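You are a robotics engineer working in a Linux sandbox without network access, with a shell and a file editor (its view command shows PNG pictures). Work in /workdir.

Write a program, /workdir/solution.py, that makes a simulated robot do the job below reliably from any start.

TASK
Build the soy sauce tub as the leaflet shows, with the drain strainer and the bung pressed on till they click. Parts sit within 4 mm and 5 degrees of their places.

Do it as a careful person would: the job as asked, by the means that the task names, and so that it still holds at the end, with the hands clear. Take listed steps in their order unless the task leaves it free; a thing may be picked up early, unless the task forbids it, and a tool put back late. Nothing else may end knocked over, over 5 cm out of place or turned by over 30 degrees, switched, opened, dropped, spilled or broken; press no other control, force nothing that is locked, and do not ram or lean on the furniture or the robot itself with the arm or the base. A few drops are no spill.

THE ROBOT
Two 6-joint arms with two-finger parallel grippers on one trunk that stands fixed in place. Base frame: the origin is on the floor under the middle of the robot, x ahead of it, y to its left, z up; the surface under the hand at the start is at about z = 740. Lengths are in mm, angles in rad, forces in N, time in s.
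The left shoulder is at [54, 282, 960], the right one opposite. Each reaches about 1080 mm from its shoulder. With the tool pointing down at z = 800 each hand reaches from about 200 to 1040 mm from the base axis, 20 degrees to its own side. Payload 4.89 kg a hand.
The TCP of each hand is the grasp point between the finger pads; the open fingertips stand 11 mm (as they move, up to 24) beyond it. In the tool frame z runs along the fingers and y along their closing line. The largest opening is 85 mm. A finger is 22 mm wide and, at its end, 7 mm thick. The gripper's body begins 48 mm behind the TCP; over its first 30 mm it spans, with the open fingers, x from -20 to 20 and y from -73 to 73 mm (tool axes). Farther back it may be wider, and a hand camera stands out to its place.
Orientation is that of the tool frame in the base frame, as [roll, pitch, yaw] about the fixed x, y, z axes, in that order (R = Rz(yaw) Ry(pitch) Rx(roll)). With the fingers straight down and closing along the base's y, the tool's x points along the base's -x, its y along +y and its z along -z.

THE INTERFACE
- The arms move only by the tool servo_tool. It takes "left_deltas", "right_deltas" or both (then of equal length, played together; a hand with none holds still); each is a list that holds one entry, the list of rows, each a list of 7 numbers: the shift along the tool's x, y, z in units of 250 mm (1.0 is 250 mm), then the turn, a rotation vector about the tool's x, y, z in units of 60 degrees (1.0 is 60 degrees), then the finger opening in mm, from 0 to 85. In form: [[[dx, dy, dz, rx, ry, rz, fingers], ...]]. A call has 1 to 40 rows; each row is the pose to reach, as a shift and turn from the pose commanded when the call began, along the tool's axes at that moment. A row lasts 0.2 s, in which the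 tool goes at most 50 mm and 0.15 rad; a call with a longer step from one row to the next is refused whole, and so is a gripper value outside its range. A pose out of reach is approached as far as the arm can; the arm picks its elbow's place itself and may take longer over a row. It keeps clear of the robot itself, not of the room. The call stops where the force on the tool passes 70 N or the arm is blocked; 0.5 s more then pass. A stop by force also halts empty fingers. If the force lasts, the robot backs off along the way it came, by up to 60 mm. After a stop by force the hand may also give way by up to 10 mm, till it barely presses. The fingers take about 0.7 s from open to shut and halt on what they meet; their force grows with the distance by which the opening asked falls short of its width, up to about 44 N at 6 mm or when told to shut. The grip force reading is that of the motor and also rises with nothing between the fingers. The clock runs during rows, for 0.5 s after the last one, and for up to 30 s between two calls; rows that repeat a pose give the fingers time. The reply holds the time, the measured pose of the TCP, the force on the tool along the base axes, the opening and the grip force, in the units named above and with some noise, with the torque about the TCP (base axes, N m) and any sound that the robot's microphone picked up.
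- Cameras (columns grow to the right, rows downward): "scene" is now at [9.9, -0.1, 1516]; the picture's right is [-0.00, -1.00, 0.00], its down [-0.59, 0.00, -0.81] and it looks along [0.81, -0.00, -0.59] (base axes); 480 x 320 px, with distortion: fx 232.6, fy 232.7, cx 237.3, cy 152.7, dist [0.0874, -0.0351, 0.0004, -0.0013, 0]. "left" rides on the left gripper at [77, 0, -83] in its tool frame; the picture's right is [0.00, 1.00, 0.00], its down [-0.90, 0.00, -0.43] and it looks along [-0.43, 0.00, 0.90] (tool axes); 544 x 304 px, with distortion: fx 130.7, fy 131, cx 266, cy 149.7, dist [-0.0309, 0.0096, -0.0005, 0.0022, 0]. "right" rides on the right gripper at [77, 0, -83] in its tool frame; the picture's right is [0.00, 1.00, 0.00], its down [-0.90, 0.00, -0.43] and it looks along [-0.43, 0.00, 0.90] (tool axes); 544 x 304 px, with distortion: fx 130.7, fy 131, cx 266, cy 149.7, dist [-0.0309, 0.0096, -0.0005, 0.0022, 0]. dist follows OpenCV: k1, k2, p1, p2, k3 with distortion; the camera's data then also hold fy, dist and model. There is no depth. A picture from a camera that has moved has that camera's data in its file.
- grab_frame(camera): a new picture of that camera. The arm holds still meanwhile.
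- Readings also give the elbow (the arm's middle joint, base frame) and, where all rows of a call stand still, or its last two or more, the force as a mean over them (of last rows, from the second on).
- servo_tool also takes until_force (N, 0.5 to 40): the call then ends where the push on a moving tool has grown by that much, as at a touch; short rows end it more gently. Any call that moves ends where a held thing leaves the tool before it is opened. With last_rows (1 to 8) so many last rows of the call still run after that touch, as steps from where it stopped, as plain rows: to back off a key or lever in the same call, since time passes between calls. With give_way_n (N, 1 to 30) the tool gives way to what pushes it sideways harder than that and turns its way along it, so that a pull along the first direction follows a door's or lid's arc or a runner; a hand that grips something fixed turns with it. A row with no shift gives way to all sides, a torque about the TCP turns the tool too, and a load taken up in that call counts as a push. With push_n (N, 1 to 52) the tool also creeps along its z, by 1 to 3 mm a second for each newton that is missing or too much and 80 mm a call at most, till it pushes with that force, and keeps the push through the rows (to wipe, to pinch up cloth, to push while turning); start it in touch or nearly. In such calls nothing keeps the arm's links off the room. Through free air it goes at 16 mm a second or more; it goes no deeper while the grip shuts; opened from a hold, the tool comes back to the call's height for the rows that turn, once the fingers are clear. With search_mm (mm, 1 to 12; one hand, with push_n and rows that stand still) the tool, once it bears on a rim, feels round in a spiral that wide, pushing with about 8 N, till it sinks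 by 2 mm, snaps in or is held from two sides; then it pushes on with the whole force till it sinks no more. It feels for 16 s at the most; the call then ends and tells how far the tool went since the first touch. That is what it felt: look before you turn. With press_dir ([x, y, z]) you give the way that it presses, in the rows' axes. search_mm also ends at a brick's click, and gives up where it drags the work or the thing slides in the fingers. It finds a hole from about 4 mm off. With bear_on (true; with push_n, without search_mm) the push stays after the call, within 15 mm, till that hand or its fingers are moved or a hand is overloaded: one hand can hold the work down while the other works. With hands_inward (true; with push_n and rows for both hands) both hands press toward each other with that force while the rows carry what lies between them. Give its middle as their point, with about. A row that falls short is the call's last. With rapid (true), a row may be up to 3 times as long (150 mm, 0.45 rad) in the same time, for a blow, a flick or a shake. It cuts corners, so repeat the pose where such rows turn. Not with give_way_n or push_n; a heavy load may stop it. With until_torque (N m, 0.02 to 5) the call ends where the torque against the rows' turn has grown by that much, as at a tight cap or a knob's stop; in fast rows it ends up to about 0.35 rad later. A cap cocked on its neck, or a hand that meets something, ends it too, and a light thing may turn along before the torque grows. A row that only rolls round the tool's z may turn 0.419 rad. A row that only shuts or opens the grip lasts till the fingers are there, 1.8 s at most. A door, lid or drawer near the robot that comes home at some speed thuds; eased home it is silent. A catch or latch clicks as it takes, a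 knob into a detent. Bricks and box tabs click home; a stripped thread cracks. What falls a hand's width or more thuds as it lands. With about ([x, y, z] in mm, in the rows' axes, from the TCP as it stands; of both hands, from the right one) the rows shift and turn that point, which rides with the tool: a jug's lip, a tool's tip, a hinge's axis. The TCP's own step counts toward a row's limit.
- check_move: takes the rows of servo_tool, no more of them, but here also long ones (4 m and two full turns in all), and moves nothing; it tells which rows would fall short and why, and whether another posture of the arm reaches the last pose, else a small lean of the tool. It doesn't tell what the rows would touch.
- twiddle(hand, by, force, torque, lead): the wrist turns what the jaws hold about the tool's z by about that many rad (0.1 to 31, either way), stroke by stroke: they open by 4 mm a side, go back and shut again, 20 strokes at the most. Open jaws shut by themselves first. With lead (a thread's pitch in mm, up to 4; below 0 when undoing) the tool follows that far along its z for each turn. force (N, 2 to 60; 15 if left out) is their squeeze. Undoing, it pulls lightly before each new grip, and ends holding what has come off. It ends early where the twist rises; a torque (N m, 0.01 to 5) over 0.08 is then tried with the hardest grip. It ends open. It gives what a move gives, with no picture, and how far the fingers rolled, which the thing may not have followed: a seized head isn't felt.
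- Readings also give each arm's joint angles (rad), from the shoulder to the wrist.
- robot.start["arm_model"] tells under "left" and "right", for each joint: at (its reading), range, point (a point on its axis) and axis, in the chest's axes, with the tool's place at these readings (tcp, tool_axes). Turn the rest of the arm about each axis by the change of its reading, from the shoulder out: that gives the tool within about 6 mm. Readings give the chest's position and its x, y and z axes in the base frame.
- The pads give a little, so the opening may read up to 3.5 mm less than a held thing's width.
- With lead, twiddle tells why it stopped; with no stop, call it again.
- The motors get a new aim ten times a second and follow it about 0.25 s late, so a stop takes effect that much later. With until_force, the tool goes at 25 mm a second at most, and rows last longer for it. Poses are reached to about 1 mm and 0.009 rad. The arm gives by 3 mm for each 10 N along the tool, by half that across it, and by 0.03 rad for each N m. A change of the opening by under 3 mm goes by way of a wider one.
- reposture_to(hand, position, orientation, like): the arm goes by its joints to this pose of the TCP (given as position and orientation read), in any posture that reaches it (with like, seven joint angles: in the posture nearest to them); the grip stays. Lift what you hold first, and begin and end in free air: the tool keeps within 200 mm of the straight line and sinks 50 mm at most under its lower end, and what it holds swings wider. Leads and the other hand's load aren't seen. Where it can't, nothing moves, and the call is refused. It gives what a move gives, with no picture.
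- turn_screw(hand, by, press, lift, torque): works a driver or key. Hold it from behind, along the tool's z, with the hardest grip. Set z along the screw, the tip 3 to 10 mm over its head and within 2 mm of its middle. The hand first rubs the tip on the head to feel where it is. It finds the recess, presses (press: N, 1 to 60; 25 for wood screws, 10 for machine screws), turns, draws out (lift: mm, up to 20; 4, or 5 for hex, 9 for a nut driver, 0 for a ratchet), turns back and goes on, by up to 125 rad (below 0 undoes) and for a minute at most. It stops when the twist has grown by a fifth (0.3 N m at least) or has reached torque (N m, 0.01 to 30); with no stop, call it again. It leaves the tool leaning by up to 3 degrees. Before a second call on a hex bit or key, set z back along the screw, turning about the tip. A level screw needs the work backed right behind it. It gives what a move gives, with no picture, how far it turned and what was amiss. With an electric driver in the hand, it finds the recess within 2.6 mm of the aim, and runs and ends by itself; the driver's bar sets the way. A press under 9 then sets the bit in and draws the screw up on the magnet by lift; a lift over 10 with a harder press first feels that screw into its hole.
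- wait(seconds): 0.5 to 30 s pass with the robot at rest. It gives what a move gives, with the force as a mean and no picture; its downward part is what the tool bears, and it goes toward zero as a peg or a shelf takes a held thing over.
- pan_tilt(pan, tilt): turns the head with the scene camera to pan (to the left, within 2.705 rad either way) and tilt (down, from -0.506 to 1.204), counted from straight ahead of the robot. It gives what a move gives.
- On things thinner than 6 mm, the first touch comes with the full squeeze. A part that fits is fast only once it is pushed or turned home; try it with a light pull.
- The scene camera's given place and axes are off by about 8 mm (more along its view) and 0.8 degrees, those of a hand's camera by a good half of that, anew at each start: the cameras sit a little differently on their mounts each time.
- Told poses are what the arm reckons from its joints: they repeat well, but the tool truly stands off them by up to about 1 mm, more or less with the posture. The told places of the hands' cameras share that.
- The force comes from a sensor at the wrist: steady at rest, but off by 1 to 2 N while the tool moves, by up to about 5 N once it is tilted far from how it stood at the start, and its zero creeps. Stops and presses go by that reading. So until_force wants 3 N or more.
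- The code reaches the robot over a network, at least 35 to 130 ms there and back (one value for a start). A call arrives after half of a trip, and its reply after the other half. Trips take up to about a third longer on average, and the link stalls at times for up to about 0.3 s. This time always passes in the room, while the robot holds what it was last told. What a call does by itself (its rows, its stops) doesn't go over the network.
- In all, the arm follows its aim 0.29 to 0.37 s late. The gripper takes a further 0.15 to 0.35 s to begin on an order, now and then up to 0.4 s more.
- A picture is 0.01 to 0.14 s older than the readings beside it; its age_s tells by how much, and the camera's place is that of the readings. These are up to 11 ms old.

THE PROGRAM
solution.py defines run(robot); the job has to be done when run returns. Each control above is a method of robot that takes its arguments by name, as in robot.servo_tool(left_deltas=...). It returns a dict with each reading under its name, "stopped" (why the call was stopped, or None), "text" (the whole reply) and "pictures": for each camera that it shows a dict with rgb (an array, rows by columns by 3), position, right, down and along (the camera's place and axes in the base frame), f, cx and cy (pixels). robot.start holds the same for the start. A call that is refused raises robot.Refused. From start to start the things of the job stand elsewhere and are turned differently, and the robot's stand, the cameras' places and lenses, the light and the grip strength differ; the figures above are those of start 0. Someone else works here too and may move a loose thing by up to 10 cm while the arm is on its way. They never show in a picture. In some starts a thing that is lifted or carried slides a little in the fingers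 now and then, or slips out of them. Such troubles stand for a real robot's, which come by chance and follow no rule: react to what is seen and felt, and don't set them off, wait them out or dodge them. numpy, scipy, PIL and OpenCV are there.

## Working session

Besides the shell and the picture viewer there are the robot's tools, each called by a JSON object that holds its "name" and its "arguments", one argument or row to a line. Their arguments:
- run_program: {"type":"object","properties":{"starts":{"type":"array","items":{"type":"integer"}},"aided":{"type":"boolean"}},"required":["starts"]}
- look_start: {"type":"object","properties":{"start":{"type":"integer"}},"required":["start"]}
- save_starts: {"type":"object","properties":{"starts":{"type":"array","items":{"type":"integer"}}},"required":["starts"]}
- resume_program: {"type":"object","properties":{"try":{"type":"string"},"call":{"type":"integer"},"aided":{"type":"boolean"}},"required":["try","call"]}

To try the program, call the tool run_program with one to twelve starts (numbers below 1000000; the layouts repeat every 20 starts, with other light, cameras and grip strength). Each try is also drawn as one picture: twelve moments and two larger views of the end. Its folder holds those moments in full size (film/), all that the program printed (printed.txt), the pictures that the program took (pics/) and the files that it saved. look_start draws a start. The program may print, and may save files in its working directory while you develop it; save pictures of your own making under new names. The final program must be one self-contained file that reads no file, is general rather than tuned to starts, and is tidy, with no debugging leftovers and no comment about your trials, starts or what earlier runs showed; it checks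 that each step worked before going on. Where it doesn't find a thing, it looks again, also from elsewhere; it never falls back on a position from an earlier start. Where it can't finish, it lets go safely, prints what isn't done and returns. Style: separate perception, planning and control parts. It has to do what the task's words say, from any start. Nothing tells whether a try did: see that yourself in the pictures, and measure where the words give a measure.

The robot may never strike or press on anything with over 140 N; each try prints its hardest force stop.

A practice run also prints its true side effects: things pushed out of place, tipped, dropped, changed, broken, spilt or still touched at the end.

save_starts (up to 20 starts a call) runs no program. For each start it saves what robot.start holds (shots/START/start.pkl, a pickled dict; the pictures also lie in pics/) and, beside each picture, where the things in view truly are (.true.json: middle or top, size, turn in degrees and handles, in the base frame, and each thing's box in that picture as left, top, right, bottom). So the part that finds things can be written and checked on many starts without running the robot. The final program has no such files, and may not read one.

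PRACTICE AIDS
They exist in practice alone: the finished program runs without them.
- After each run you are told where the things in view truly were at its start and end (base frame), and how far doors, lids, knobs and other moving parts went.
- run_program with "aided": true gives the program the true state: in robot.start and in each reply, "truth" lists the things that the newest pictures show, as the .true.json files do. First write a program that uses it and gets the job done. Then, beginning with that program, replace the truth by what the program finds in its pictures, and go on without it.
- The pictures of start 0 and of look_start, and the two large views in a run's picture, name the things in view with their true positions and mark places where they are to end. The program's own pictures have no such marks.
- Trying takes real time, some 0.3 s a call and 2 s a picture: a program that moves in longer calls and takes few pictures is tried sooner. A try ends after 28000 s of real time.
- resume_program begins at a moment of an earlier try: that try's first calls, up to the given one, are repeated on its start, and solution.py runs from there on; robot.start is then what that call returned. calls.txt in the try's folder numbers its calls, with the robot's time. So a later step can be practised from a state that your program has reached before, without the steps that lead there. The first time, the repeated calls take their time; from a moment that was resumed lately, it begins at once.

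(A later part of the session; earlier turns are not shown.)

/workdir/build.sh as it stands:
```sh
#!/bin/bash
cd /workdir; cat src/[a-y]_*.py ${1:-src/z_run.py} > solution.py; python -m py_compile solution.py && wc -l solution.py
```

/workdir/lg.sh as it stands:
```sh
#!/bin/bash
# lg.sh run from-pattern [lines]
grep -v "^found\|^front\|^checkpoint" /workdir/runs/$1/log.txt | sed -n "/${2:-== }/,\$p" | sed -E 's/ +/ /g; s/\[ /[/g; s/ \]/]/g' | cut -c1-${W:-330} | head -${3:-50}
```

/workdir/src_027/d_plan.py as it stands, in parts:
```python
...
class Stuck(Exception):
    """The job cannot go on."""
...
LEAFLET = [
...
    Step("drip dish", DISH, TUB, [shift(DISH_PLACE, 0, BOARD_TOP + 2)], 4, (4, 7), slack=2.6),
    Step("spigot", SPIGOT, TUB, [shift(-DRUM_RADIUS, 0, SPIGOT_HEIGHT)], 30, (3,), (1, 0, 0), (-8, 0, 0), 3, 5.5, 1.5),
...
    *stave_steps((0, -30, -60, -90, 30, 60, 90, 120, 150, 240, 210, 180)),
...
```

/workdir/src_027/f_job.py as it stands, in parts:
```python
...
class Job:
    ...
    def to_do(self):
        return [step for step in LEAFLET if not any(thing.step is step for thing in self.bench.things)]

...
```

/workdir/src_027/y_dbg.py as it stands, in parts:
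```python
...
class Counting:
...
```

```bash
cd /workdir && cat src/d_plan.py
```

```text
# ======================================================================================================
# Planning
# ======================================================================================================

class Stuck(Exception):
    """The job cannot go on."""


class Reach:
    """What one arm can reach, from the lengths of its links."""

    WRIST, HEEL, OFFSET, MOST_STRETCH, MOST_ROLL = 242.0, 100.0, 134.0, 806.0, 166.0

    def __init__(self, side):
        self.sign = 1 if side == "left" else -1
        self.root = np.array([60.0, 420.0 * self.sign, 960.0])

    def _wrist(self, positions, pointing):
        """The wrist's middle, the normal of the arm's plane and the axis of the wrist's middle joint."""
        wrist = positions - self.WRIST * pointing
        x, y, _ = (wrist - self.root).T
        swing = np.arctan2(y, x) + self.sign * np.arcsin(self.OFFSET / np.maximum(np.hypot(x, y), self.OFFSET))
        across = np.stack([-np.sin(swing), np.cos(swing), 0 * swing], -1)
        return wrist, across, unit(np.cross(pointing, across))

    def posture(self, poses):
        """For each pose: the arm's stretch, the last joint's roll, and points in the wrist and forearm."""
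        pointing = poses[:, :3, 2]
        wrist, across, axis = self._wrist(poses[:, :3, 3], pointing)
        heel = wrist - self.HEEL * axis
        forearm = heel + self.sign * self.OFFSET * across
        stretch = np.linalg.norm(forearm - self.root, axis=1)
        stretch[(np.abs(np.sum(pointing * across, 1)) > 0.93) | (stretch < 250)] = np.inf
        roll = np.degrees(np.arctan2(np.sum(poses[:, :3, 1] * axis, 1), -np.sum(poses[:, :3, 0] * axis, 1)))
        return stretch, roll, np.stack([wrist, heel, forearm, 0.8 * forearm + 0.2 * self.root], 1)

    def strain(self, poses):
        """A cost that grows toward the limits of the arm and is infinite beyond them."""
        stretch, roll, _ = self.posture(poses)
        cost = np.maximum(np.minimum(stretch, 1e4) - 760, 0) / 3 + np.maximum(np.abs(roll) - 140, 0) / 3
        return np.where((stretch < self.MOST_STRETCH) & (np.abs(roll) < self.MOST_ROLL), cost, np.inf)

    def eased(self, pose, most=12):
        """The pose, leant about the fingertips toward the shoulder by as little as brings it within reach."""
        tips = apply(pose, (0, 0, 20))
        axis = unit(np.cross(tips - self.root, (0, 0, 1)))
        leant = np.array([shift(*tips) @ turn(*angle * axis) @ shift(*-tips) @ pose for angle in range(most + 1)])
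        return leant[np.argmax(self.posture(leant)[0] < self.MOST_STRETCH - 1)]

    def poses(self, positions, pointing, roll):
        """Tool poses from where the TCP is, where the fingers point and the last joint's roll."""
        axis, roll = self._wrist(positions, pointing)[2], np.radians(roll)[:, None]
        x = -np.cos(roll) * axis - np.sin(roll) * np.cross(pointing, axis)
        poses = np.tile(np.eye(4), (len(x), 1, 1))
        poses[:, :3] = np.stack([x, np.cross(pointing, x), pointing, positions], -1)
        return poses

    def between(self, start, end, shares):
        """Poses on the straight way from start to end, with the last joint kept within its range."""
        shares = np.asarray(shares, float)
        first, last = self.posture(np.array([start, end]))[1]
        return self.poses(start[:3, 3] + np.outer(shares, end[:3, 3] - start[:3, 3]),
                          unit(start[:3, 2] + np.outer(shares, end[:3, 2] - start[:3, 2])),
                          first + shares * (last - first))

    def extent(self, start, end):
        """The length of that way, and the angle by which the tool turns on it."""
        poses = self.between(start, end, np.linspace(0, 1, 9))
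        turns = Rotation.from_matrix(poses[:-1, :3, :3].transpose(0, 2, 1) @ poses[1:, :3, :3]).magnitude()
        return np.linalg.norm(end[:3, 3] - start[:3, 3]), 8 * np.degrees(turns.max())

    def leg(self, start, end, step):
        """That way as rows that start and end gently."""
        length, angle = self.extent(start, end)
        rows = max(length / step, angle / 8.2)
        speeds = np.ones(1) if rows < 0.5 else np.r_[0.5, np.ones(int(np.ceil(rows)) - 1), 0.5]
        return self.between(start, end, np.cumsum(speeds) / speeds.sum())


class Room:
    """How high everything on the table stands, in cells of 1 mm."""

    CORNER, SIZE = np.array([400.0, -700.0]), np.array([800, 1400])

    def __init__(self, things, floor=TABLE):
        """things are (shape, pose); behind them all the leaflet leans back."""
        self.heights, self.grown = np.full(self.SIZE, floor, np.float32), {}
        self._add(LEAFLET_SPACE, shift(*-self.CORNER))
        for shape, pose in things:
            for block in shape.blocks:
                self._add(block, shift(*-self.CORNER) @ pose)

    def _add(self, block, pose):
        corners, normals = apply(pose, np.vstack([block.low, block.high])), block.normals @ pose[:3, :3].T
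        low, high = np.clip([corners[:, :2].min(0), corners[:, :2].max(0) + 2], 0, self.SIZE - 1).astype(int)
        patch = self.heights[low[0]:high[0] + 1, low[1]:high[1] + 1]
        outline = cv2.convexHull(np.round(16 * (corners[:, :2] - low)[:, ::-1]).astype(np.int32))
        covered = cv2.fillConvexPoly(np.zeros(patch.shape, np.uint8), outline, 1, shift=4) > 0
        x, y = (np.arange(low[k], high[k] + 1) - pose[k, 3] for k in (0, 1))
        upward = normals[:, 2] > 0.2
        tops = [(offset - normal[0] * x[:, None] - normal[1] * y) / normal[2]
                for normal, offset in zip(normals[upward], block.offsets[upward])]
        np.maximum(patch, pose[2, 3] + np.min(tops, 0), out=patch, where=covered, casting="unsafe")

    def spare(self, points, margin):
        """How high the points are above whatever stands within the margin of them; a margin below 0 shrinks it."""
        if margin not in self.grown:
            kernel = cv2.getStructuringElement(cv2.MORPH_ELLIPSE if margin < 8 else cv2.MORPH_RECT,
                                               (2 * abs(margin) + 1,) * 2)
            self.grown[margin] = (cv2.dilate if margin >= 0 else cv2.erode)(self.heights, kernel)
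        cells = np.clip((points[..., :2] - self.CORNER + 0.5).astype(int), 0, self.SIZE - 1)
        return points[..., 2] - self.grown[margin][cells[..., 0], cells[..., 1]]

    def bears(self, skin):
        """Whether a part with this skin would rest on something: it neither floats nor sinks in."""
        return self.spare(skin, 3).min() < 3.5 and np.mean(self.spare(skin, -3) < -3.5) < 0.02

    def clear(self, poses, skin, margin, above=1):
        """For each pose, whether the skin stays that far above all that stands within the margin of it."""
        poses = np.reshape(poses, (-1, 4, 4))
        return np.concatenate([self.spare(apply_all(some, skin), margin).min(1, initial=np.inf) >= above
                               for some in np.array_split(poses, 1 + len(poses) // 100)])

    def allows(self, reach, poses, skin, margin, above=None):
        """Whether the arm reaches all these poses, with the skin that far from everything."""
        poses = np.reshape(poses, (-1, 4, 4))
        return (np.isfinite(reach.strain(poses)).all() and self.spare(reach.posture(poses)[2], 55).min() >= 68
                and self.clear(poses, skin, margin, margin if above is None else above).all())


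def plan_route(reach, room, start, goal, skin):
    """Stations of a free way from start to goal: straight up, across and straight down. None if there is none."""
    def stations(pose, margin):
        lifted = [pose] + [reach.eased(raised(pose, height), height // 10)
                           for height in (15, 30, 50, 75, 105, 140, 180, 230, 290)]
        return [pose for pose in lifted if room.allows(reach, pose, skin, margin)]

    def is_free(first, second, margin):
        length, angle = reach.extent(first, second)
        shares = np.linspace(0, 1, 3 + int((length + 2.5 * angle) / 12))
        return all(room.allows(reach, reach.between(first, second, part), skin, margin)
                   for part in (shares[::4], shares))

    def length(way):
        return np.linalg.norm(np.diff([pose[:3, 3] for pose in way], axis=0), axis=1).sum()

    for margin in (12, 6):
        ways = []
        for first, last in itertools.product(stations(start, margin), stations(goal, margin)):
            ways.append([start, first, last, goal])
            middle = reach.between(first, last, [0.5])[0]
            for back, up in ((0, 60), (90, 20), (180, 60)):
                ways.append([start, first, shift(-back, 0, up) @ middle, last, goal])
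        ways.sort(key=lambda way: length(way) + 60 * len(way))
        for way in ways[:12] + ways[12::len(ways) // 30 + 1]:
            if all(is_free(*pair, margin) for pair in zip(way[1:-2], way[2:-1])):
                return [pose for before, pose in zip(way, way[1:]) if not np.allclose(before, pose)]
    return None


def plan_look(reach, room, skin, point, distance, roll=0.0, lean=0, origin=CAMERA):
    """A free pose with the point that far ahead of the origin, a place on the hand; None if there is none.

    The hand leans back toward its shoulder by `lean`, or by as much more as it needs to get there.
    """
    outward = unit((point - reach.root) * [1, 1, 0])
    for more, farther in itertools.product(range(0, 45, 5), (0, 20, 45, 80, 125)):
        angle = np.radians(lean + more)
        pointing = np.sin(angle) * outward - [0, 0, np.cos(angle)]
        pose = reach.poses((point - (distance + farther) * pointing)[None], pointing[None], [roll])[0]
        pose = pose @ shift(*-origin[:3])
        if room.allows(reach, pose, skin, 12) and reach.strain(pose[None])[0] < 12:
            return pose
    return None


def plan_touch(arm, room, stave):
    """The pose, as like the arm's own as can be, in which its shut fingertips stand on the stave's top."""
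    for pose in sorted(stave.pose @ ON_STAVE, key=lambda pose: np.linalg.norm(difference(arm.aim, pose)[3:])):
        above = arm.reach.eased(raised(pose, 15), 5)
        if room.allows(arm.reach, [above, raised(above, -11)], hand_skin(0), 1):
            return raised(above, -15)
    return None


class Step:
    """One part's way into a seat.

    It ends at one of the places, which are in the frame of the thing of the kind `on`. The hand brings the part
    to the entry, which lies `aside` from the mouth of the seat, then to the mouth, and pushes it in by `depth`
    along `way`, with one of the forces after the other. Where it meets the rim, the hand feels round with the
    force `feel`. The part is in once the hand is within `slack` of its place; the hand may go on `beyond` that.
    A hoop is let go `slide` above its place. neighbours are the sides of a stave on which others stand.
    """

    def __init__(self, name, kind, on, places, depth, forces, way=(0, 0, -1), aside=(0, 0, 6), feel=5, slack=3.2,
                 beyond=8.0, slide=0.0, clicks=False, neighbours=()):
        self.name, self.kind, self.on, self.depth, self.forces = name, kind, on, depth, forces
        self.places = np.array([place @ turn(z=angle)
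                                for place in places for angle in range(0, 360, kind.symmetry or 15)])
        self.way, self.aside, self.feel, self.slack = np.array(way, float), np.array(aside, float), feel, slack
        self.beyond, self.slide, self.clicks, self.neighbours = beyond, slide, clicks, neighbours
        self.fixture = TUB if on in PARTS else on

    def base(self, bench):
        return bench.the(self.on).pose if self.on else np.eye(4)

    def stations(self, bench, places):
        """The poses above those places at the entry, at the mouth and where the hand lets go."""
        end = np.array([0, 0, self.slide])
        mouth = end - (self.depth + 3) * self.way
        return [self.base(bench) @ shift(*offset) @ places for offset in (mouth + self.aside, mouth, end)]


def stave_steps(angles):
    """Each stave comes in from the side where no neighbour stands yet, the last one from outside."""
    steps, taken = [], set()
    for angle in angles:
        left, right = (angle + 30) % 360 in taken, (angle - 30) % 360 in taken
        aside = apply(turn(z=angle), (30, 0, 6) if left and right else (4, 18 * (right - left), 6))
        steps.append(Step(f"stave {len(steps) + 1}", STAVE, TUB, [slot_pose(angle)], 14, (10, 14), aside=aside, slack=4,
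                          neighbours=[1] * left + [-1] * right))
        taken.add(angle % 360)
    return steps


def hoop_step(kind, seat, overlap):
    """A hoop comes in high, since it may droop, and is let go once it is round the staves' tops by the overlap."""
    return Step(kind.name, kind, TUB, [shift(z=DRUM_TOP + seat)], overlap, (4,), aside=(0, 0, 40), feel=0, beyond=0,
                slide=STAVE_TOP - seat - overlap)


LEAFLET = [
    Step("drain strainer", STRAINER, TUB, [shift(z=DRUM_TOP)], 9, (9, 15, 25), slack=7, clicks=True),
    Step("drip dish", DISH, TUB, [shift(DISH_PLACE, 0, BOARD_TOP + 2)], 4, (4, 7), slack=2.6),
    Step("spigot", SPIGOT, TUB, [shift(-DRUM_RADIUS, 0, SPIGOT_HEIGHT)], 30, (3,), (1, 0, 0), (-8, 0, 0), 3, 5.5, 1.5),
    Step("spigot key", KEY, SPIGOT, [shift(-20, 0, 9)], 18, (5, 8), feel=3, slack=7),
    *stave_steps((0, -30, -60, -90, 30, 60, 90, 120, 150, 240, 210, 180)),
    hoop_step(BROAD_HOOP, 0, 7),
    hoop_step(NARROW_HOOP, STAVE_STEP, 4),
    Step("lid", LID, TUB, [shift(z=DRUM_TOP + STAVE_TOP)], 6, (5, 8)),
    Step("bung", BUNG, LID, [shift(z=8)], 12, (9, 15, 25), slack=7, clicks=True),
]


FREE_SPOTS = [upright(x, y, TABLE, yaw) for x in (690, 790) for y in (-555, 455) for yaw in range(0, 360, 45)]


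def laying_down(kind, rest, doubt=0):
    """The step that lays a part on a free spot of the table; in the hand, it may hang lower or higher by `doubt`."""
    return Step("the table", kind, None, [spot @ rest for spot in FREE_SPOTS], 0, (4,), aside=(0, 0, 10 + doubt),
                feel=0, slack=6 + doubt, beyond=8 + doubt)


def stages(kind):
    """Steps that set a fallen part down to be gripped anew, the most useful first."""
    steps = [laying_down(kind, rest) for rest in kind.rests]
    if kind is STAVE:
        places = [upright(x, y, GROOVE_TOP, yaw) for x in GROOVES for y in range(-120, 121, 12) for yaw in (0, 180)]
        steps.insert(0, Step("a groove", kind, STAVE_TRAY, places, 14, (6, 9), slack=4))
    return steps


class Carry:
    """A plan for one part: the arm, its grip with the tool's pose in the part's frame, and the step's place."""

    def __init__(self, arm, thing, grip, tool, step, place):
        self.arm, self.thing, self.grip, self.tool, self.step, self.place = arm, thing, grip, tool, step, place
        self.stood = thing.stands and grip in thing.kind.grips

    def stations(self, bench):
        return self.step.stations(bench, self.place @ self.tool)

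    def skin(self):
        """The hand with the part, and for a hoop also where it would be if it drooped."""
        kind = self.thing.kind
        part = apply(inverse(self.tool), kind.skin)
        drooped = [apply(droop(part.mean(0), 18), part)] if kind in HOOPS else []
        return np.vstack([hand_skin(self.grip.width), part, *drooped])

    def hover(self):
        """The pose from which the part is looked at, with the fingertips just above it."""
        pick = self.thing.pose @ self.tool
        lowest = apply(pick, hand_skin(self.grip.opening))[:, 2].min()
        top = apply(self.thing.pose, self.thing.kind.skin)[:, 2].max()
        return self.arm.reach.eased(raised(pick, top + 14 - lowest))


MARGINS = ((5, 0), (2, 4), (1, 10))


def posture_costs(reach, poses, cleared):
    """The cost of standing at these poses and of the way from there to the cleared ones."""
    lean = np.degrees(np.arccos(np.clip(-poses[:, 2, 2], -1, 1)))
    return np.where(lean < 76, lean / 4, np.inf) + reach.strain(poses) + reach.strain(cleared)


def pick_costs(arm, thing, grip, rooms=None):
    """What each of the grip's tool poses costs at the thing. rooms are the room with the thing and without it."""
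    picks = thing.pose @ grip.tools
    costs = grip.costs + posture_costs(arm.reach, picks, shift(z=45) @ picks)
    costs += np.abs(arm.reach.posture(picks)[1] - arm.reach.posture(arm.aim[None])[1]) / 40
    costs += 0.1 * max(0, -arm.reach.sign * thing.pose[1, 3])
    for steps in (inverse(failed) @ picks for failed in arm.failed_picks):
        costs += 25 * ((np.linalg.norm(steps[:, :3, 3], axis=1) < 25) & (np.trace(steps, axis1=1, axis2=2) > 3.85))
    if rooms:
        unsettled = np.flatnonzero(np.isfinite(costs))
        unsettled = unsettled[rooms[0].clear(picks[unsettled], hand_skin(grip.opening), 1)]
        skin, penalties = np.vstack([hand_skin(grip.opening), hand_skin(grip.width)]), np.full(len(costs), np.inf)
        for margin, penalty in MARGINS:
            clear = rooms[1].clear(picks[unsettled], skin, margin)
            penalties[unsettled[clear]], unsettled = penalty, unsettled[~clear]
        costs += penalties
    return costs


def carry_options(arm, bench, thing, grip, step, costs):
    """The ways in which the arm reaches one of the step's places with that grip, cheapest first: their costs,
    the tool's poses in the part's frame and the places. costs are those of the picks."""
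    tools, costs = grip.tools[np.isfinite(costs)], costs[np.isfinite(costs)]
    entries, _, ends = (poses.reshape(-1, 4, 4) for poses in step.stations(bench, step.places[:, None] @ tools))
    rolls = np.tile(arm.reach.posture(thing.pose @ tools)[1], len(step.places)) - arm.reach.posture(ends)[1]
    costs = np.tile(costs, len(step.places)) + posture_costs(arm.reach, ends, entries) + np.abs(rolls) / 40
    order = np.argsort(costs)[:np.isfinite(costs).sum()]
    return costs[order], tools[order % max(len(tools), 1)], step.places[order // max(len(tools), 1)]


def burdens(arms, bench, staves, later_steps):
    """For each of the staves: the least that the later steps cost with the others, if it is used now."""
    def least_cost(arm, stave, step):
        costs, tools, _ = carry_options(arm, bench, stave, *STAVE.grips, step, pick_costs(arm, stave, *STAVE.grips))
        return costs[np.all(np.outer(tools[:, 1, 2], step.neighbours) > -0.2, 1)].min(initial=300)

    costs = np.array([[min(least_cost(arm, stave, step) for arm in arms) for step in later_steps] for stave in staves])
    others = [np.delete(costs, index, 0) for index in range(len(staves))]
    return [table[linear_sum_assignment(table)].sum() for table in others]


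def plan_carry(arms, bench, things, step, grips, later_steps=(), leads_on=lambda pose: True):
    """The easiest carry of one of the things to a place of the step, with the hand clear of everything on the
    way. leads_on tells whether the job can go on with the part at that place."""
    room, room_without, trials = bench.room(), functools.lru_cache(2)(bench.room), []
    at_place = room_without(things[0]) if len(things) == 1 else room
    for thing, burden in zip(things, burdens(arms, bench, things, later_steps)):
        for arm, grip in itertools.product(arms, grips):
            costs, tools, places = carry_options(arm, bench, thing, grip, step,
                                                 pick_costs(arm, thing, grip, (room, room_without(thing))))
            ends = step.stations(bench, places[:4000] @ tools[:4000])[2]
            for k in np.flatnonzero(at_place.clear(ends, hand_skin(grip.release, 4), 1))[:1500 // len(grips)]:
                carry = Carry(arm, thing, grip, tools[k], step, places[k])
                trials += [(costs[k] + 2 * penalty + burden, margin, carry) for margin, penalty in MARGINS]
    refused, dead_ends = set(), []
    for _, margin, carry in sorted(trials, key=lambda trial: trial[0]):
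        reach, grip, (entry, mouth, end) = carry.arm.reach, carry.grip, carry.stations(bench)
        part, approach = end @ inverse(carry.tool), [entry, blend(mouth, entry, 0.5), mouth]
        if (carry in refused or any(step.kind.is_alike(part, pose) for pose in dead_ends)
                or not at_place.allows(reach, end, hand_skin(grip.release), margin, 1)
                or not at_place.allows(reach, approach, hand_skin(grip.width), margin, 1)
                or step not in LEAFLET and not at_place.clear(mouth @ inverse(carry.tool), step.kind.skin, 6).all()):
            continue
        if (Room([(step.kind.shape, part)]).clear(end, hand_skin(grip.release), 1).all()
                and plan_route(reach, room_without(carry.thing), carry.thing.pose @ carry.tool, entry, carry.skin())
                and plan_route(reach, room, carry.arm.aim, carry.hover(), hand_skin(grip.opening))):
            if leads_on(part):
                return carry
            dead_ends.append(part)
        refused.add(carry)
        if len(refused) > 30 or len(dead_ends) > 5:
            break
    return None


def plan_rescue(arms, bench, thing, step, ways_round):
    """The first carry of the few that bring a fallen part to its step's place, by way of some of those stages."""
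    carry = plan_carry(arms, bench, [thing], step, thing.kind.all_grips)
    for index, stage in enumerate(ways_round):
        carry = carry or plan_carry(
            arms, bench, [thing], stage, thing.kind.all_grips,
            leads_on=lambda pose: plan_rescue(arms, bench, Thing(thing.kind, pose), step, ways_round[:index]))
    return carry


def plan_clearing(arms, bench, thing):
    """A carry that takes a part out of a tight place with any grip at all and lays it down as flat as it can."""
    kind = thing.kind
    if any(np.linalg.norm((thing.middle - spot[:3, 3])[:2]) < 25 for spot in FREE_SPOTS):
        return None
    grips = kind.all_grips + rough_grips(kind, thing.pose)
    rests = [kind.resting(turn(*lean) @ thing.pose) for lean in ((0, 0), (30, 0), (-30, 0), (0, 30), (0, -30))]
    rests.sort(key=lambda rest: apply(rest, kind.middle)[2])
    plans = (plan_carry(arms, bench, [thing], laying_down(kind, rest, 25), grips) for rest in rests)
    return next(filter(None, plans), None)


def plan_step(arms, bench, step, later_steps):
    """The next carry toward the step. A fallen part comes first, as it may be in the way of the others."""
    things = bench.loose(step.kind)
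    standing = [thing for thing in things if (thing.racked if step.kind is STAVE else thing.stands)]
    fallen = [thing for thing in things if thing not in standing]
    plans = itertools.chain(
        (plan_rescue(arms, bench, thing, step, stages(step.kind)) for thing in fallen),
        (plan_clearing(arms, bench, thing) for thing in fallen),
        (plan_carry(arms, bench, standing, step, step.kind.grips, later_steps) for _ in standing[:1]),
        (plan_rescue(arms, bench, thing, step, stages(step.kind)[:1]) for thing in standing),
        (plan_clearing(arms, bench, thing) for thing in standing))
    return next(filter(None, plans), None)
```

```bash
cd /workdir && cat src/e_arm.py src/y_dbg.py src/z_run.py; cat dev.py
```

```text
# ======================================================================================================
# Control
# ======================================================================================================

class Arm:
    """One arm: the pose it was last told to take (aim), and what it reads."""

    def __init__(self, robot, side, sounds):
        self.robot, self.side, self.sounds = robot, side, sounds
        self.camera, self.failed_picks = Camera(), []
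        self.read(robot.start)
        self.aim, self.reach = self.pose, Reach(side)
        self.opening = float(np.clip(self.gap, 0, 85))

    def listen(self, reply):
        for heard in re.findall(r"heard: (.*)", reply["text"]):
            self.sounds += re.findall(r"\w+", heard)
            note("heard", heard)
        return reply

    def read(self, reply):
        self.reply = self.listen(reply)
        self.pose = shift(*reply[self.side + "_position"])
        self.pose[:3, :3] = Rotation.from_euler("xyz", reply[self.side + "_orientation"]).as_matrix()
        self.force = np.array(reply[self.side + "_force"])
        self.gap = reply[self.side + "_finger_gap"]

    def rows(self, poses):
        steps = [difference(self.aim, pose) for pose in poses]
        return [[*(step[:3] / 250).tolist(), *(step[3:] / 60).tolist(), float(self.opening)] for step in steps]

    def send(self, poses, **options):
        """Plays one row for each pose; tells whether the call ran to its end."""
        self.read(self.robot.servo_tool(**{self.side + "_deltas": [self.rows(poses)]}, **options))
        finished = self.reply["stopped"] is None
        note_stop(self)
        travel = np.linalg.norm(difference(self.aim, poses[-1]))
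        resting = len(poses) > 1 and poses[-1] is poses[-2]
        if not finished or "push_n" in options:
            self.aim = self.pose
        else:
            self.aim = blend(poses[-1], self.pose, min(1.0, travel / 40) if resting else 0.0)
        return finished

    def follow(self, poses, **options):
        """Plays any number of rows, in as few calls as the interface allows."""
        poses = list(poses)
        while poses:
            count = 1
            while count < min(len(poses), 40) and np.linalg.norm(difference(self.aim, poses[count])[3:]) < 160:
                count += 1
            if not self.send(poses[:count], **options):
                return False
            poses = poses[count:]
        return True

    def move(self, *goals, step=48.0, rest=0, **options):
        """Goes straight from goal to goal, by at most `step` mm a row."""
        poses = [self.aim]
        for goal in goals:
            poses += list(self.reach.leg(poses[-1], goal, step))
        return self.follow(poses[1:] + poses[-1:] * rest, **options)

    def set_fingers(self, opening):
        self.opening = opening
        self.send([self.aim] * 2)

    def set_down(self):
        """Lowers what the hand holds till it touches something."""
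        self.move(raised(self.aim, TABLE - self.aim[2, 3]), step=5, until_force=4)

    def wait(self, seconds):
        self.read(self.robot.wait(seconds=seconds))

    def look(self):
        self.seen = self.listen(self.robot.grab_frame(camera=self.side))
        picture = self.seen["pictures"][self.side]
        keep_view(self, picture)
        return View(picture, self.pose, self.gap, self.camera)


import os, pickle
np.set_printoptions(precision=1, suppress=True, linewidth=170)
VIEW_COUNT = itertools.count()
CALLS = [0]


def note(*items):
    with open("log.txt", "a") as file:
        print(*["%.2f" % item if isinstance(item, (float, np.floating)) else item for item in items], file=file)


def extra(arm):
    return " | ".join(line for line in arm.reply["text"].split("\n") if not line.startswith(
        ("left_", "right_", "time_s", "chest", "head", "truth", "left j", "right j")))[:400]


def note_stop(arm):
    stop = arm.reply["stopped"]
    if stop and "as much as was asked" not in stop:
        note("STOP", stop, arm.force)


def keep_view(arm, picture):
    number = next(VIEW_COUNT)
    note("  view", number, arm.reply["time_s"])
    picture = dict(picture, truth=arm.seen.get("truth"))
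    pickle.dump(dict(picture, tool=arm.pose, gap=arm.gap, side=arm.side, camera=vars(arm.camera)), open(f"v{number}.pkl", "wb"))


def note_truth(arm, thing, tub):
    truth = arm.seen.get("truth")
    if truth:
        things = truth["things"] if isinstance(truth, dict) else truth
        middle = apply(thing.pose, (thing.kind.skin.min(0) + thing.kind.skin.max(0)) / 2)
        near = min(things, key=lambda t: np.linalg.norm(t["centre"] - middle))
        base = [t for t in things if t["name"] == "tub bottom"]
        note("  truth", near["name"], (near["centre"] - middle) @ thing.pose[:3, :3], near["yaw"] + 90 - heading(thing.pose), near.get("size"),
             "tub", base and base[0]["centre"] - apply(tub, (-36, 0, 40)))


class Counting:
    def __init__(self, robot):
        self._robot = robot

    def __getattr__(self, name):
        value = getattr(self._robot, name)
        if name in ("start", "Refused"):
            return value

        def call(*a, **k):
            CALLS[0] += 1
            return value(*a, **k)
        return call


CHECKS = itertools.count()


def checkpoint(job):
    number = next(CHECKS)
    note("checkpoint", number, "call", CALLS[0])
    name = lambda kind: kind and kind.name
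    state = dict(calls=CALLS[0], sounds=list(job.sounds),
                 things=[(t.kind.name, t.pose, name(t.on), t.step and LEAFLET.index(t.step)) for t in job.bench.things],
                 arms=[(a.aim, a.opening, vars(a.camera), a in job.parked) for a in job.arms])
    pickle.dump(state, open(f"cp{number}.pkl", "wb"))


KINDS = {kind.name: kind for kind in (TUB, STAVE_TRAY, HOOP_TRAY, *PARTS)}


def load_things(state):
    things = []
    for name, pose, on, step in state["things"]:
        things.append(Thing(KINDS[name], pose, KINDS.get(on)))
        things[-1].step = None if step is None else LEAFLET[step]
    return things


def restore(job):
    if job.arms[0].robot.start["time_s"] < 1:
        return False
    states = [pickle.load(open(path, "rb")) for path in open("/workdir/resume.txt").read().split()]
    state = min(states, key=lambda s: sum(np.linalg.norm(difference(a.pose, b[0])) for a, b in zip(job.arms, s["arms"])))
    job.bench.things, CALLS[0] = load_things(state), state["calls"]
    for arm, (aim, opening, camera, parked) in zip(job.arms, state["arms"]):
        arm.aim, arm.opening = aim, opening
        vars(arm.camera).update(camera)
        if parked:
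            job.parked.add(arm)
    return True


def sabotage(job, arm, way, step):
    pass


def run(robot):
    Job(Counting(robot)).run()
import pickle,glob,sys,os
from PIL import Image
from mont import mont
for f in sorted(glob.glob('/workdir/src/[a-y]_*.py')): exec(compile(open(f).read(),f,'exec'))
np.set_printoptions(precision=2,suppress=True,linewidth=170)
MOUNT=np.eye(4); MOUNT[:3,:3]=Rotation.from_matrix(np.array([[0,1,0],[-.903,0,-.4297],[-.4297,0,.903]]).T).as_matrix(); MOUNT[:3,3]=77,0,-83
H2={'right':np.array([1.057, -3.512, 3.21, 0.57*.573, -0.018*.573, -0.492*.573]),'left':np.array([3.736, 2.914, 5.36, 0.144*.573, -0.248*.573, -0.478*.573])}
def cam(m):
    c=Camera(); c.mount_error=m; return c
def V2(n,run='runs/006_start2'):
    p=pickle.load(open(f'{run}/{n}.pkl','rb'))
    side=p.get('side') or ('left' if n.split('_')[0] in('lid','bung','dish','stave') else 'right')
    v=View(p,np.eye(4),p.get('gap',85),cam(H2[side])); v.tool=v.told@inverse(MOUNT); return v
def overlay(view,items,s=5,size=None,name='',reach=1.5,cen=None,gamma=.7,screens=()):
    E=[(Edges(view,sh,po,reach,screens),po) for sh,po in items]
    uv=np.concatenate([view.project(apply(po,e.points)) for e,po in E])
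    if not len(uv): uv=np.concatenate([view.project(apply(po,sh.points)) for sh,po in items])
    c=(uv.min(0)+uv.max(0))/2 if cen is None else view.project(np.array(cen,float))
    if s is None: s=min(np.array(size)/(np.ptp(uv,axis=0)+14))
    size=size or (400,400)
    M=np.array([[-s,0,s*c[0]+size[0]/2],[0,-s,s*c[1]+size[1]/2]])
    im=cv2.warpAffine(view.rgb,M,size,flags=cv2.INTER_CUBIC)
    im=np.ascontiguousarray((255*np.clip(im,0,1)**gamma).astype(np.uint8))
    for e,po in E:
        if not len(e.points): continue
        m=e.misses(inverse(view.pose)@po)
        for q,ok in zip(view.project(apply(po,e.points))@M[:,:2].T+M[:,2],(np.abs(m)<.7)&(e.strength>.05)):
            cv2.circle(im,(int(q[0]*16),int(q[1]*16)),14,(0,255,255) if ok else (255,0,255),-1,cv2.LINE_AA,4)
    cv2.putText(im,name,(3,12),0,.45,(255,0,0),1)
    return im
def show(ims,cols=4,out='v/a.png'): mont(ims,out=out,cols=cols,crop=None,s=1,rot=False)
def fitdims(make,views,x0,spread,reaches=(2.5,2,1.5,1.5,1.2)):
    """make(x)->(shape,pose); linearised by re-matching nearest points"""
    x=np.array(x0,float); spread=np.array(spread,float)
    for reach in reaches:
        sh,po=make(x); E=[Edges(v,sh,po,reach) for v in views]; W=apply(po,sh.points)
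        D=[]
        for k in range(len(x)):
            s2,p2=make(x+1e-4*np.eye(len(x))[k]); W2=apply(p2,s2.points)
            from scipy.spatial import cKDTree
            d,j=cKDTree(W2).query(W); D.append((W2[j]-W)/1e-4*(d<1e-2)[:,None])
        D=np.array(D); xl=x.copy()
        def res(y):
            Wy=W+np.tensordot(y-xl,D,1)
            return np.concatenate([np.sum((e.view.project(Wy[e.index])-e.found)*e.across,1) for e in E])
        x,cov=solve(res,x,spread,np.concatenate([e.weight for e in E]),.5*reach,np.array(x0,float))
    return x,np.sqrt(np.diag(cov))
import json,time
def startviews(st):
    d=pickle.load(open(f'shots/{st}/start.pkl','rb')); out=[]
    for s in ('left','right'):
        v=View(d['pictures'][s],np.eye(4),85,Camera()); v.tool=v.told@inverse(MOUNT); out.append(v)
    return out
def truetub(st):
    t=json.load(open(f'shots/{st%20}/pics/000_scene.true.json'))['things'][0]
    return upright(*t['centre'][:2],740,t['yaw']+90)@shift(36)
def loadview(f,m):
    p=pickle.load(open(f,'rb')); return View(p,p['tool'],p['gap'],m)
def survey(st):
    r=f'runs/011_start{st}'; S=[];C=[]; tubs=[]
    for side in ('right','left'):
        m=Camera(); c=[loadview(f,m) for f in sorted(glob.glob(f'{r}/{side}_c*.pkl'))]; tubs.append(calibrate(c,truetub(st)).pose)
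        C+=c; S+=[loadview(f,m) for f in sorted(glob.glob(f'{r}/{side}_s*.pkl'))]
    return S,C,tubs
def camof(d):
    c=Camera(); c.__dict__.update(d)
    if 'colour_doubt' not in d: c.drum_colour=np.array([[1,.5,0],[0,1,-.25],[0,0,1]])@c.drum_colour; c.colour_doubt=np.zeros(3)
    return c
def RV(run,n):
    p=pickle.load(open(f'/workdir/runs/{run}/v{n}.pkl','rb')); c=camof(p['camera']); return View(p,p['tool'],p['gap'],c)
def raw(view,cen,s=4,size=(400,400),name='',gamma=.7):
    c=view.project(np.array(cen,float)); M=np.array([[-s,0,s*c[0]+size[0]/2],[0,-s,s*c[1]+size[1]/2]])
    im=np.ascontiguousarray((255*np.clip(cv2.warpAffine(view.rgb,M,size,flags=cv2.INTER_CUBIC),0,1)**gamma).astype(np.uint8)); cv2.putText(im,name,(3,12),0,.45,(255,0,0),1); return im
note=lambda *a:None
def fitdims(make,views,x0,spread,reaches=(3,2.5,2,1.5,1.5,1.2),poses=None):
    """make(x)->(shape,pose); poses: optional per-view frame"""
    from scipy.spatial import cKDTree
    x0=np.array(x0,float); x=x0.copy(); spread=np.array(spread,float); poses=poses or [np.eye(4)]*len(views)
    for reach in reaches:
        sh,po=make(x); E=[Edges(v,sh,P@po,reach) for v,P in zip(views,poses)]; W=apply(po,sh.points); D=[]
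        for k in range(len(x)):
            s2,p2=make(x+1e-4*np.eye(len(x))[k]); W2=apply(p2,s2.points)
            d,j=cKDTree(W2).query(W); D.append((W2[j]-W)/1e-4*(d<1e-2)[:,None])
        D=np.array(D); xl=x.copy()
        def res(y):
            Wy=W+np.tensordot(y+x0-xl,D,1)
            return np.concatenate([np.sum((e.view.project(apply(P,Wy[e.index]))-e.found)*e.across,1) for e,P in zip(E,poses)])
        x=x0+solve(res,x-x0,spread,np.concatenate([e.weight for e in E]),.5*reach)
    return x,np.mean(np.abs(res(x-x0))<.5)
def calviews(run):
    out=[];P=[]
    for ns in ((3,4,5,6),(11,12,13,14)):
        c=Camera(); V=[RV(run,n) for n in ns]
        for v in V: v.camera=c
        f=calibrate(V,truetub(int(run.split('start')[1]))); out+=V; P+=[f.pose]*4
    return out,P
def loadcp(run,k):
    st=pickle.load(open(f'/workdir/runs/{run}/cp{k}.pkl','rb')); b=Bench(); b.things=load_things(st)
    class A: pass
    arms=[]
    for side,(aim,op,cam,pk) in zip(('right','left'),st['arms']):
        a=A(); a.failed_picks=[]; a.side=side; a.aim=aim; a.opening=op; a.reach=Reach(side); a.camera=camof(cam); arms.append(a)
    return b,arms
def truth(run,n):
    t=pickle.load(open(f'/workdir/runs/{run}/v{n}.pkl','rb'))['truth']; return t['things'] if isinstance(t,dict) else t
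def surveyed(run,nv=15):
    V=[RV(run,n) for n in range(nv)]
    for v in V[:7]: v.camera=V[7].camera if 0 else RV(run,[n for n in range(15,40) if pickle.load(open(f'/workdir/runs/{run}/v{n}.pkl','rb'))['side']=='right'][0]).camera
    cl=RV(run,[n for n in range(15,50) if pickle.load(open(f'/workdir/runs/{run}/v{n}.pkl','rb'))['side']=='left'][0]).camera
    for v in V[7:]: v.camera=cl
    b=Bench(); b.things.append(Thing(TUB,pickle.load(open(f'/workdir/runs/{run}/cp0.pkl','rb'))['tub'])); return b,V
def top(b,cen,R=130,s=2,name='',extra=None):
    room=b.room(); c=(np.array(cen[:2])-room.CORNER).astype(int)
    h=room.heights[c[0]-R:c[0]+R,c[1]-R:c[1]+R][::-1,::-1]
    im=cv2.applyColorMap(np.uint8(np.clip(np.sqrt(np.maximum(h-740,0)/200)*255,0,255)),cv2.COLORMAP_TURBO)[...,::-1]
    im=cv2.resize(np.ascontiguousarray(im),None,fx=s,fy=s,interpolation=cv2.INTER_NEAREST); cv2.putText(im,name,(3,12),0,.45,(255,255,255),1); return im
def lastcp(run): return max(int(f.split('cp')[-1][:-4]) for f in glob.glob(f'/workdir/runs/{run}/cp*.pkl'))
```

```bash
cd /workdir && cat runs/027_start52/printed.txt; ls runs/027_start52/pics | grep png | tr '\n' ' ' | head -c 2500; echo; sed -n 25,75p runs/027_start52/calls.txt | cut -c1-200; cat runs/027_start52/pics/035_right.json | head -c 900
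```

```text
The drain strainer didn't go in and is put back; looking again.
The stave didn't go in and is put back; looking again.
The stave doesn't sit on its place; looking again.
The stave didn't go in and is put back; looking again.
The stave is laid down for a better grip; looking again.
The stave didn't go in and is put back; looking again.
Stopped: too much went wrong. Not done: stave 1, stave 2, stave 3, stave 4, stave 5, stave 6, stave 7, stave 8, stave 9, stave 10, stave 11, stave 12, broad hoop, narrow hoop, lid, bung.
000_left.png 000_right.png 000_scene.png 003_right.png 006_right.png 008_right.png 011_right.png 013_right.png 016_right.png 018_right.png 022_left.png 024_left.png 027_left.png 029_left.png 032_left.png 034_left.png 037_left.png 039_left.png 043_right.png 050_right.png 065_right.png 080_right.png 094_right.png 108_right.png 111_right.png 119_right.png 121_right.png 123_right.png 125_right.png 127_right.png 130_right.png 135_right.png 142_right.png 145_left.png 151_left.png 158_left.png 161_right.png 167_right.png 177_right.png 179_right.png 185_right.png 193_right.png 197_left.png 202_left.png 212_left.png 221_left.png 230_left.png 239_left.png 241_left.png 251_right.png 253_right.png 255_right.png 257_right.png 259_right.png 262_left.png 268_left.png 277_left.png 285_left.png 295_left.png 307_left.png 315_right.png 317_right.png 319_right.png 321_right.png 323_right.png 326_left.png 328_left.png 332_left.png 334_left.png 339_left.png 348_left.png 356_left.png 365_left.png 374_left.png 376_left.png 385_right.png 387_right.png 389_right.png 391_right.png 393_right.png 396_left.png 398_left.png 402_left.png 404_left.png 409_left.png 411_left.png 418_left.png 420_left.png 422_left.png 424_left.png 427_left.png 429_left.png 431_left.png 434_left.png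 436_left.png 438_left.png 441_left.png 443_left.png 446_left.png 449_left.png 451_left.png 453_left.png 456_left.png 459_left.png 465_left.png 473_left.png 481_left.png 490_left.png 498_left.png 501_left.png 508_left.png 510_left.png 512_left.png 514_left.png 516_left.png 518_left.png 520_left.png 523_left.png 525_left.png 527_left.png 531_left.png 
25 38.9 s servo_tool
26 39.0 s grab_frame
27 42.6 s servo_tool
28 42.7 s grab_frame
29 46.0 s servo_tool
30 46.0 s grab_frame
31 49.3 s servo_tool
32 49.5 s grab_frame
33 71.9 s servo_tool
34 75.1 s servo_tool
35 75.2 s grab_frame
36 77.9 s servo_tool
37 80.2 s servo_tool
38 82.2 s servo_tool
39 86.2 s servo_tool
40 86.3 s grab_frame
41 87.8 s servo_tool
42 90.2 s servo_tool
43 91.8 s servo_tool
44 93.3 s servo_tool
45 94.9 s servo_tool
46 111.9 s servo_tool
47 113.5 s servo_tool
48 115.1 s servo_tool
49 116.7 s servo_tool
50 118.3 s servo_tool
51 120.1 s servo_tool
52 120.2 s grab_frame
53 121.8 s servo_tool
54 124.0 s servo_tool
55 125.6 s servo_tool
56 127.2 s servo_tool
57 128.8 s servo_tool
58 145.7 s servo_tool
59 147.3 s servo_tool
60 148.9 s servo_tool
61 150.5 s servo_tool
62 152.1 s servo_tool
63 153.9 s servo_tool
64 154.0 s grab_frame
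65 155.7 s servo_tool
66 157.7 s servo_tool
67 159.3 s servo_tool
68 160.9 s servo_tool
69 162.5 s servo_tool
70 165.1 s servo_tool
71 166.9 s servo_tool
72 168.4 s servo_tool
73 170.1 s servo_tool
74 171.6 s servo_tool
75 173.4 s servo_toolcat: runs/027_start52/pics/035_right.json: No such file or directory
```

```bash
cd /workdir && cat x/until.py; cat > x/upto.py <<'EOF'


def run(robot):
    job = Job(Counting(robot))
    advance = job.advance

    def limited():
        if len(job.to_do()) <= len(LEAFLET) - 5 or sum(job.efforts.values()) > 9:
            raise Stuck("enough")
        advance()
    job.advance = limited
    job.run()
EOF
./build.sh x/upto.py
```

```text
def run(robot):
    """goes on for two leaflet steps only"""
    job = Job(Counting(robot))
    plain, left = job.advance, []

    def advance():
        left.append(len(job.to_do()))
        if left[0] - left[-1] >= 1:
            raise Stuck("enough")
        plain()

    job.advance = advance
    job.run()
2192 solution.py
```

{"name": "run_program", "arguments": {
  "starts": [52,50],
  "aided": true
}}

```text
start 52: the program ran to its end; ended at 208 s after 104 calls; force stops 0; side effects: none; picture: runs/028_start52/film.png
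truly, at the start (base frame, mm): tub bottom middle [790.0, -73.0, 780.0], turned -90.0 degrees; stave middle [820.0, 355.0, 812.0], turned -90.0 degrees; stave middle [820.0, 307.0, 812.0], turned -90.0 degrees; stave middle [820.0, 259.0, 812.0], turned -90.0 degrees; stave middle [820.0, 211.0, 812.0], turned -90.0 degrees; stave middle [820.0, 163.0, 812.0], turned -90.0 degrees; stave middle [820.0, 115.0, 812.0], turned -90.0 degrees; stave middle [915.0, 355.0, 812.0], turned -90.0 degrees; stave middle [915.0, 307.0, 812.0], turned -90.0 degrees; stave middle [915.0, 259.0, 812.0], turned -90.0 degrees; stave middle [915.0, 211.0, 812.0], turned -90.0 degrees; stave middle [915.0, 163.0, 812.0], turned -90.0 degrees; stave middle [915.0, 115.0, 812.0], turned -90.0 degrees; broad hoop middle [871.0, -263.0, 763.0], turned -90.0 degrees; narrow hoop middle [701.0, -263.0, 758.0], turned -90.0 degrees; drip dish middle [738.0, 135.0, 757.0], turned -90.0 degrees
truly, at the end (base frame, mm): tub bottom middle [790.0, -73.0, 780.0], turned -90.0 degrees; stave middle [891.0, -73.0, 860.0], turned -90.0 degrees; stave middle [820.0, 307.0, 812.0], turned -90.0 degrees; stave middle [820.0, 259.0, 812.0], turned -90.0 degrees; stave middle [820.0, 211.0, 812.0], turned -90.0 degrees; stave middle [820.0, 163.0, 812.0], turned -90.0 degrees; stave middle [820.0, 115.0, 812.0], turned -90.0 degrees; stave middle [915.0, 355.0, 812.0], turned -90.0 degrees; stave middle [915.0, 307.0, 812.0], turned -90.0 degrees; stave middle [915.0, 259.0, 812.0], turned -90.0 degrees; stave middle [915.0, 211.0, 812.0], turned -90.0 degrees; stave middle [915.0, 163.0, 812.0], turned -90.0 degrees; stave middle [915.0, 115.0, 812.0], turned -90.0 degrees; broad hoop middle [871.0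, -263.0, 763.0], turned -90.0 degrees; narrow hoop middle [701.0, -263.0, 758.0], turned -90.0 degrees; drip dish middle [701.0, -73.0, 763.0], turned -106.0 degrees
Stopped: enough. Not done: stave 2, stave 3, stave 4, stave 5, stave 6, stave 7, stave 8, stave 9, stave 10, stave 11, stave 12, broad hoop, narrow hoop, lid, bung.

start 50: the program ran to its end; ended at 197 s after 104 calls; force stops 0; side effects: none; picture: runs/028_start50/film.png
truly, at the start (base frame, mm): tub bottom middle [835.0, -62.0, 780.0], turned -94.0 degrees; stave middle [820.0, 355.0, 812.0], turned -90.0 degrees; stave middle [820.0, 307.0, 812.0], turned -90.0 degrees; stave middle [820.0, 259.0, 812.0], turned -90.0 degrees; stave middle [820.0, 211.0, 812.0], turned -90.0 degrees; stave middle [820.0, 163.0, 812.0], turned -90.0 degrees; stave middle [820.0, 115.0, 812.0], turned -90.0 degrees; stave middle [915.0, 355.0, 812.0], turned -90.0 degrees; stave middle [915.0, 307.0, 812.0], turned -90.0 degrees; stave middle [915.0, 259.0, 812.0], turned -90.0 degrees; stave middle [915.0, 211.0, 812.0], turned -90.0 degrees; stave middle [915.0, 163.0, 812.0], turned -90.0 degrees; stave middle [915.0, 115.0, 812.0], turned -90.0 degrees; broad hoop middle [871.0, -263.0, 763.0], turned -90.0 degrees; narrow hoop middle [701.0, -263.0, 758.0], turned -90.0 degrees; drip dish middle [738.0, 135.0, 757.0], turned -90.0 degrees
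truly, at the end (base frame, mm): tub bottom middle [835.0, -62.0, 780.0], turned -94.0 degrees; stave middle [820.0, 355.0, 812.0], turned -90.0 degrees; stave middle [820.0, 307.0, 812.0], turned -90.0 degrees; stave middle [820.0, 259.0, 812.0], turned -90.0 degrees; stave middle [820.0, 211.0, 812.0], turned -90.0 degrees; stave middle [820.0, 163.0, 812.0], turned -90.0 degrees; stave middle [937.0, -70.0, 860.0], turned -93.0 degrees; stave middle [915.0, 355.0, 812.0], turned -90.0 degrees; stave middle [915.0, 307.0, 812.0], turned -90.0 degrees; stave middle [915.0, 259.0, 812.0], turned -90.0 degrees; stave middle [915.0, 211.0, 812.0], turned -90.0 degrees; stave middle [915.0, 163.0, 812.0], turned -90.0 degrees; stave middle [915.0, 115.0, 812.0], turned -90.0 degrees; broad hoop middle [871.0, -263.0, 763.0], turned -90.0 degrees; narrow hoop middle [701.0, -263.0, 758.0], turned -90.0 degrees; drip dish middle [746.0, -55.0, 763.0], turned -94.0 degrees
Stopped: enough. Not done: stave 2, stave 3, stave 4, stave 5, stave 6, stave 7, stave 8, stave 9, stave 10, stave 11, stave 12, broad hoop, narrow hoop, lid, bung.
```

```bash
cd /workdir && W=200 ./lg.sh 028_start52 "alone" 150
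```

```text
alone 1 0.91
alone 1 0.94
alone 1 0.94
alone 1 0.88
calibrated 0.99 [-3.3 -3.5 0.6 -0.2 -0.5 -0.5] [825.1 -72.9 739.4] 0.06
 view 7 29.90
 view 8 32.00
 view 9 34.10
 view 10 36.20
 view 11 38.80
 view 12 42.50
 view 13 45.80
 view 14 49.10
alone 1 0.77
alone 1 0.94
alone 1 0.89
alone 1 0.92
calibrated 0.99 [6.4 1.1 -5.2 0.3 0. 0.3] [825.6 -72.7 740.3] 0.07
tray [55.7 80.3 49.4 47.3 43.8]
located stave tray 0.80
tray [74.3 58.8 38.8]
located hoop tray 0.74
rack 0.74 [-0.2 1.1 0.6 0. 0. 0.]
rack 0.70 [-0.4 1.2 0.2 0. 0. 0.]
rack 0.69 [-0.1 0.2 0.7 0. 0. 0.]
rack 0.70 [-0.3 0.3 0.6 0. 0. 0.]
rack 0.67 [-0.3 0.4 -0.2 0. 0. 0.]
rack 0.82 [-0.6 0. -0.2 0. 0. 0.]
rack 0.83 [-0.9 0.5 1.1 0. 0. 0.]
rack 0.82 [-0.1 0.6 -0.2 0. 0. 0.]
rack 0.70 [-0.4 1.1 0.5 0. 0. 0.]
rack 0.85 [-0.2 0.3 0.1 0. 0. 0.]
rack 0.77 [-0.5 0.1 0.8 0. 0. 0.]
rack 0.79 [-0.8 0.1 1. 0. 0. 0.]
== drain strainer right [901.5 -412.4] 0.00 36 27.00
 view 15 75.90
before pick 0.83 138 [-0.2 -0.3 -0.1 0. 0. 0.1]
gripped 35.60 [0.8 0.2 0.5] [0.1 0. 0.1]
lifted True 19.20 [-0.1 -0.3 -0.1]
 view 16 86.80
tub 0.92 [-0.7 -0.2 -0.3 -0. 0.1 0.]
mouth 4 [-0.3 0.7 0.] [0.1 -0.2 0.3]
push 9 7.12 [-0.3 -0.7 7.1] [-0.8 -3. -0.8]
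heard snap
push 15 0.62 [-0.1 -1.6 0.6] [-1.6 -1.6 0.5]
 view 17 95.60
tub 0.94 [-0.1 0.2 -0.2 0. 0.1 -0.]
 truth tub bottom [-30.2 17.2 -45.6] -30.05 [176.0, 248.0, 81.0] tub [1.2 -0.2 0.1]
after drain strainer 0.89 138 [-0.2 -0.3 0.5 -0.4 -1.1 -0.]
== drip dish left [736.9 135.7] 0.00 48 72.60
 view 18 102.80
before pick 0.90 150 [0.8 -0.3 0.4 0. 0. 0.1]
gripped 47.20 [0.2 0.2 0.8] [0.1 -0.1 0.1]
lifted True 18.83 [0.2 -0.1 -0.3]
 view 19 112.10
in hand 0.80 [-0.6 0.6 0.8 -0.1 -0.4 0.]
tub 0.71 [-0.4 0.3 0.1 -0. 0.1 0.]
mouth 4 [0.6 0.3 0.1] [0. 0. -0.3]
push 4 0.98 [0.8 0.3 1.] [0.1 -0.1 0.8]
push 7 0.98 [0.9 0.3 1.] [-0.3 0.3 1.1]
 view 20 119.50
tub 0.68 [0.2 0.4 -0.3 -0.1 0.1 0.]
 truth drip dish [1.3 -0.6 0.1] -1.08 [48.0, 48.0, 14.0] tub [1.4 -1.1 0.2]
after drip dish 0.95 146 [0.6 0.1 1.2 -0.3 -0.5 0.]
== spigot right [786.5 -380.5] 0.00 22 99.60
 view 21 127.30
before pick 0.95 151 [-0.4 -0.3 -0.1 0. 0. 0.2]
gripped 22.00 [-0.6 -0.4 -0.3] [-0.3 -0.1 0.4]
lifted True 18.64 [0.1 -0.1 -0.2]
 view 22 137.90
in hand 0.81 [-0.9 0.5 -0.8 -0.2 0.3 0.]
tub 0.86 [3.2 -0.1 -0.1 -0. -0.1 0.]
mouth 4 [0.3 0.3 0.2] [-0.2 0. -0.1]
push 3 2.58 [-2.6 -0.2 -0.5] [-1.1 -0.2 0.2]
push 3 2.58 [-2.6 -0.3 -0.5] [-0.7 -0.2 -0.4]
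 view 23 147.10
tub 0.88 [-0.8 -0.1 -0.6 0. -0. 0.]
 truth drip dish [-34. -0.6 -20.4] -16.12 [48.0, 48.0, 14.0] tub [-1. -0.8 0.6]
after spigot 0.97 119 [-2.5 0.2 -0.2 -0.3 -1.1 0.1]
== spigot key right [687.4 -409.4] 0.00 32 147.10
 view 24 150.30
before pick 0.95 77 [-1.1 -0.2 -0.2 0. 0. -0.]
gripped 32.00 [-0.1 0.2 -0.3] [-0.1 -1. 0.5]
lifted True 18.98 [0. -0.1 0.2]
 view 25 160.40
tub 0.90 [-0.4 -0.4 -0.6 0. 0. -0.1]
mouth 4 [-0.1 -0.1 0.6] [0. -0.1 0.4]
push 5 16.81 [0.5 -0.3 16.8] [-0.7 -0.2 1.3]
push 8 -0.19 [0.3 0. -0.2] [0.2 -0.4 1.8]
 view 26 169.00
tub 0.89 [0.1 0. -0.6 0. 0. -0.]
 truth drip dish [-20.2 -0.5 -29.4] -16.07 [48.0, 48.0, 14.0] tub [-0.7 -0.4 0.6]
after spigot key 0.78 65 [0.3 0.2 -0.7 0.1 -0.2 -0.1]
== stave 1 left [816.8 355.7] 50.00 11 123.70
 view 27 177.40
before pick 0.72 248 [0.9 -0. 0.1 0. 0. 0.]
gripped 10.80 [0.2 0.1 0.1] [-2.2 0.5 -0.7]
lifted True 19.05 [-1.9 0.2 -1.2]
 view 28 189.70
in hand 0.94 [0.1 0.1 0.8 0.1 -0.1 0.2]
tub 0.93 [-2.1 -0.2 -0.2 0. 0.1 -0.]
mouth 4 [-0.2 0.5 -0.7] [-2.1 0.8 -0.5]
push 10 0.36 [0.1 0.2 0.4] [-2.1 0.8 0.6]
 view 29 197.40
tub 0.89 [-0.2 0.2 -0.2 0. 0.1 -0.1]
 truth stave [0.2 -0.3 0.4] 0.02 [37.0, 16.0, 124.0] tub [1.5 -0.4 0.2]
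after stave 0.72 239 [-0.2 0.6 0.2 -0.2 0.3 0.]
touch 0.09 [-1.6 0.4 0.9] 0.00
```

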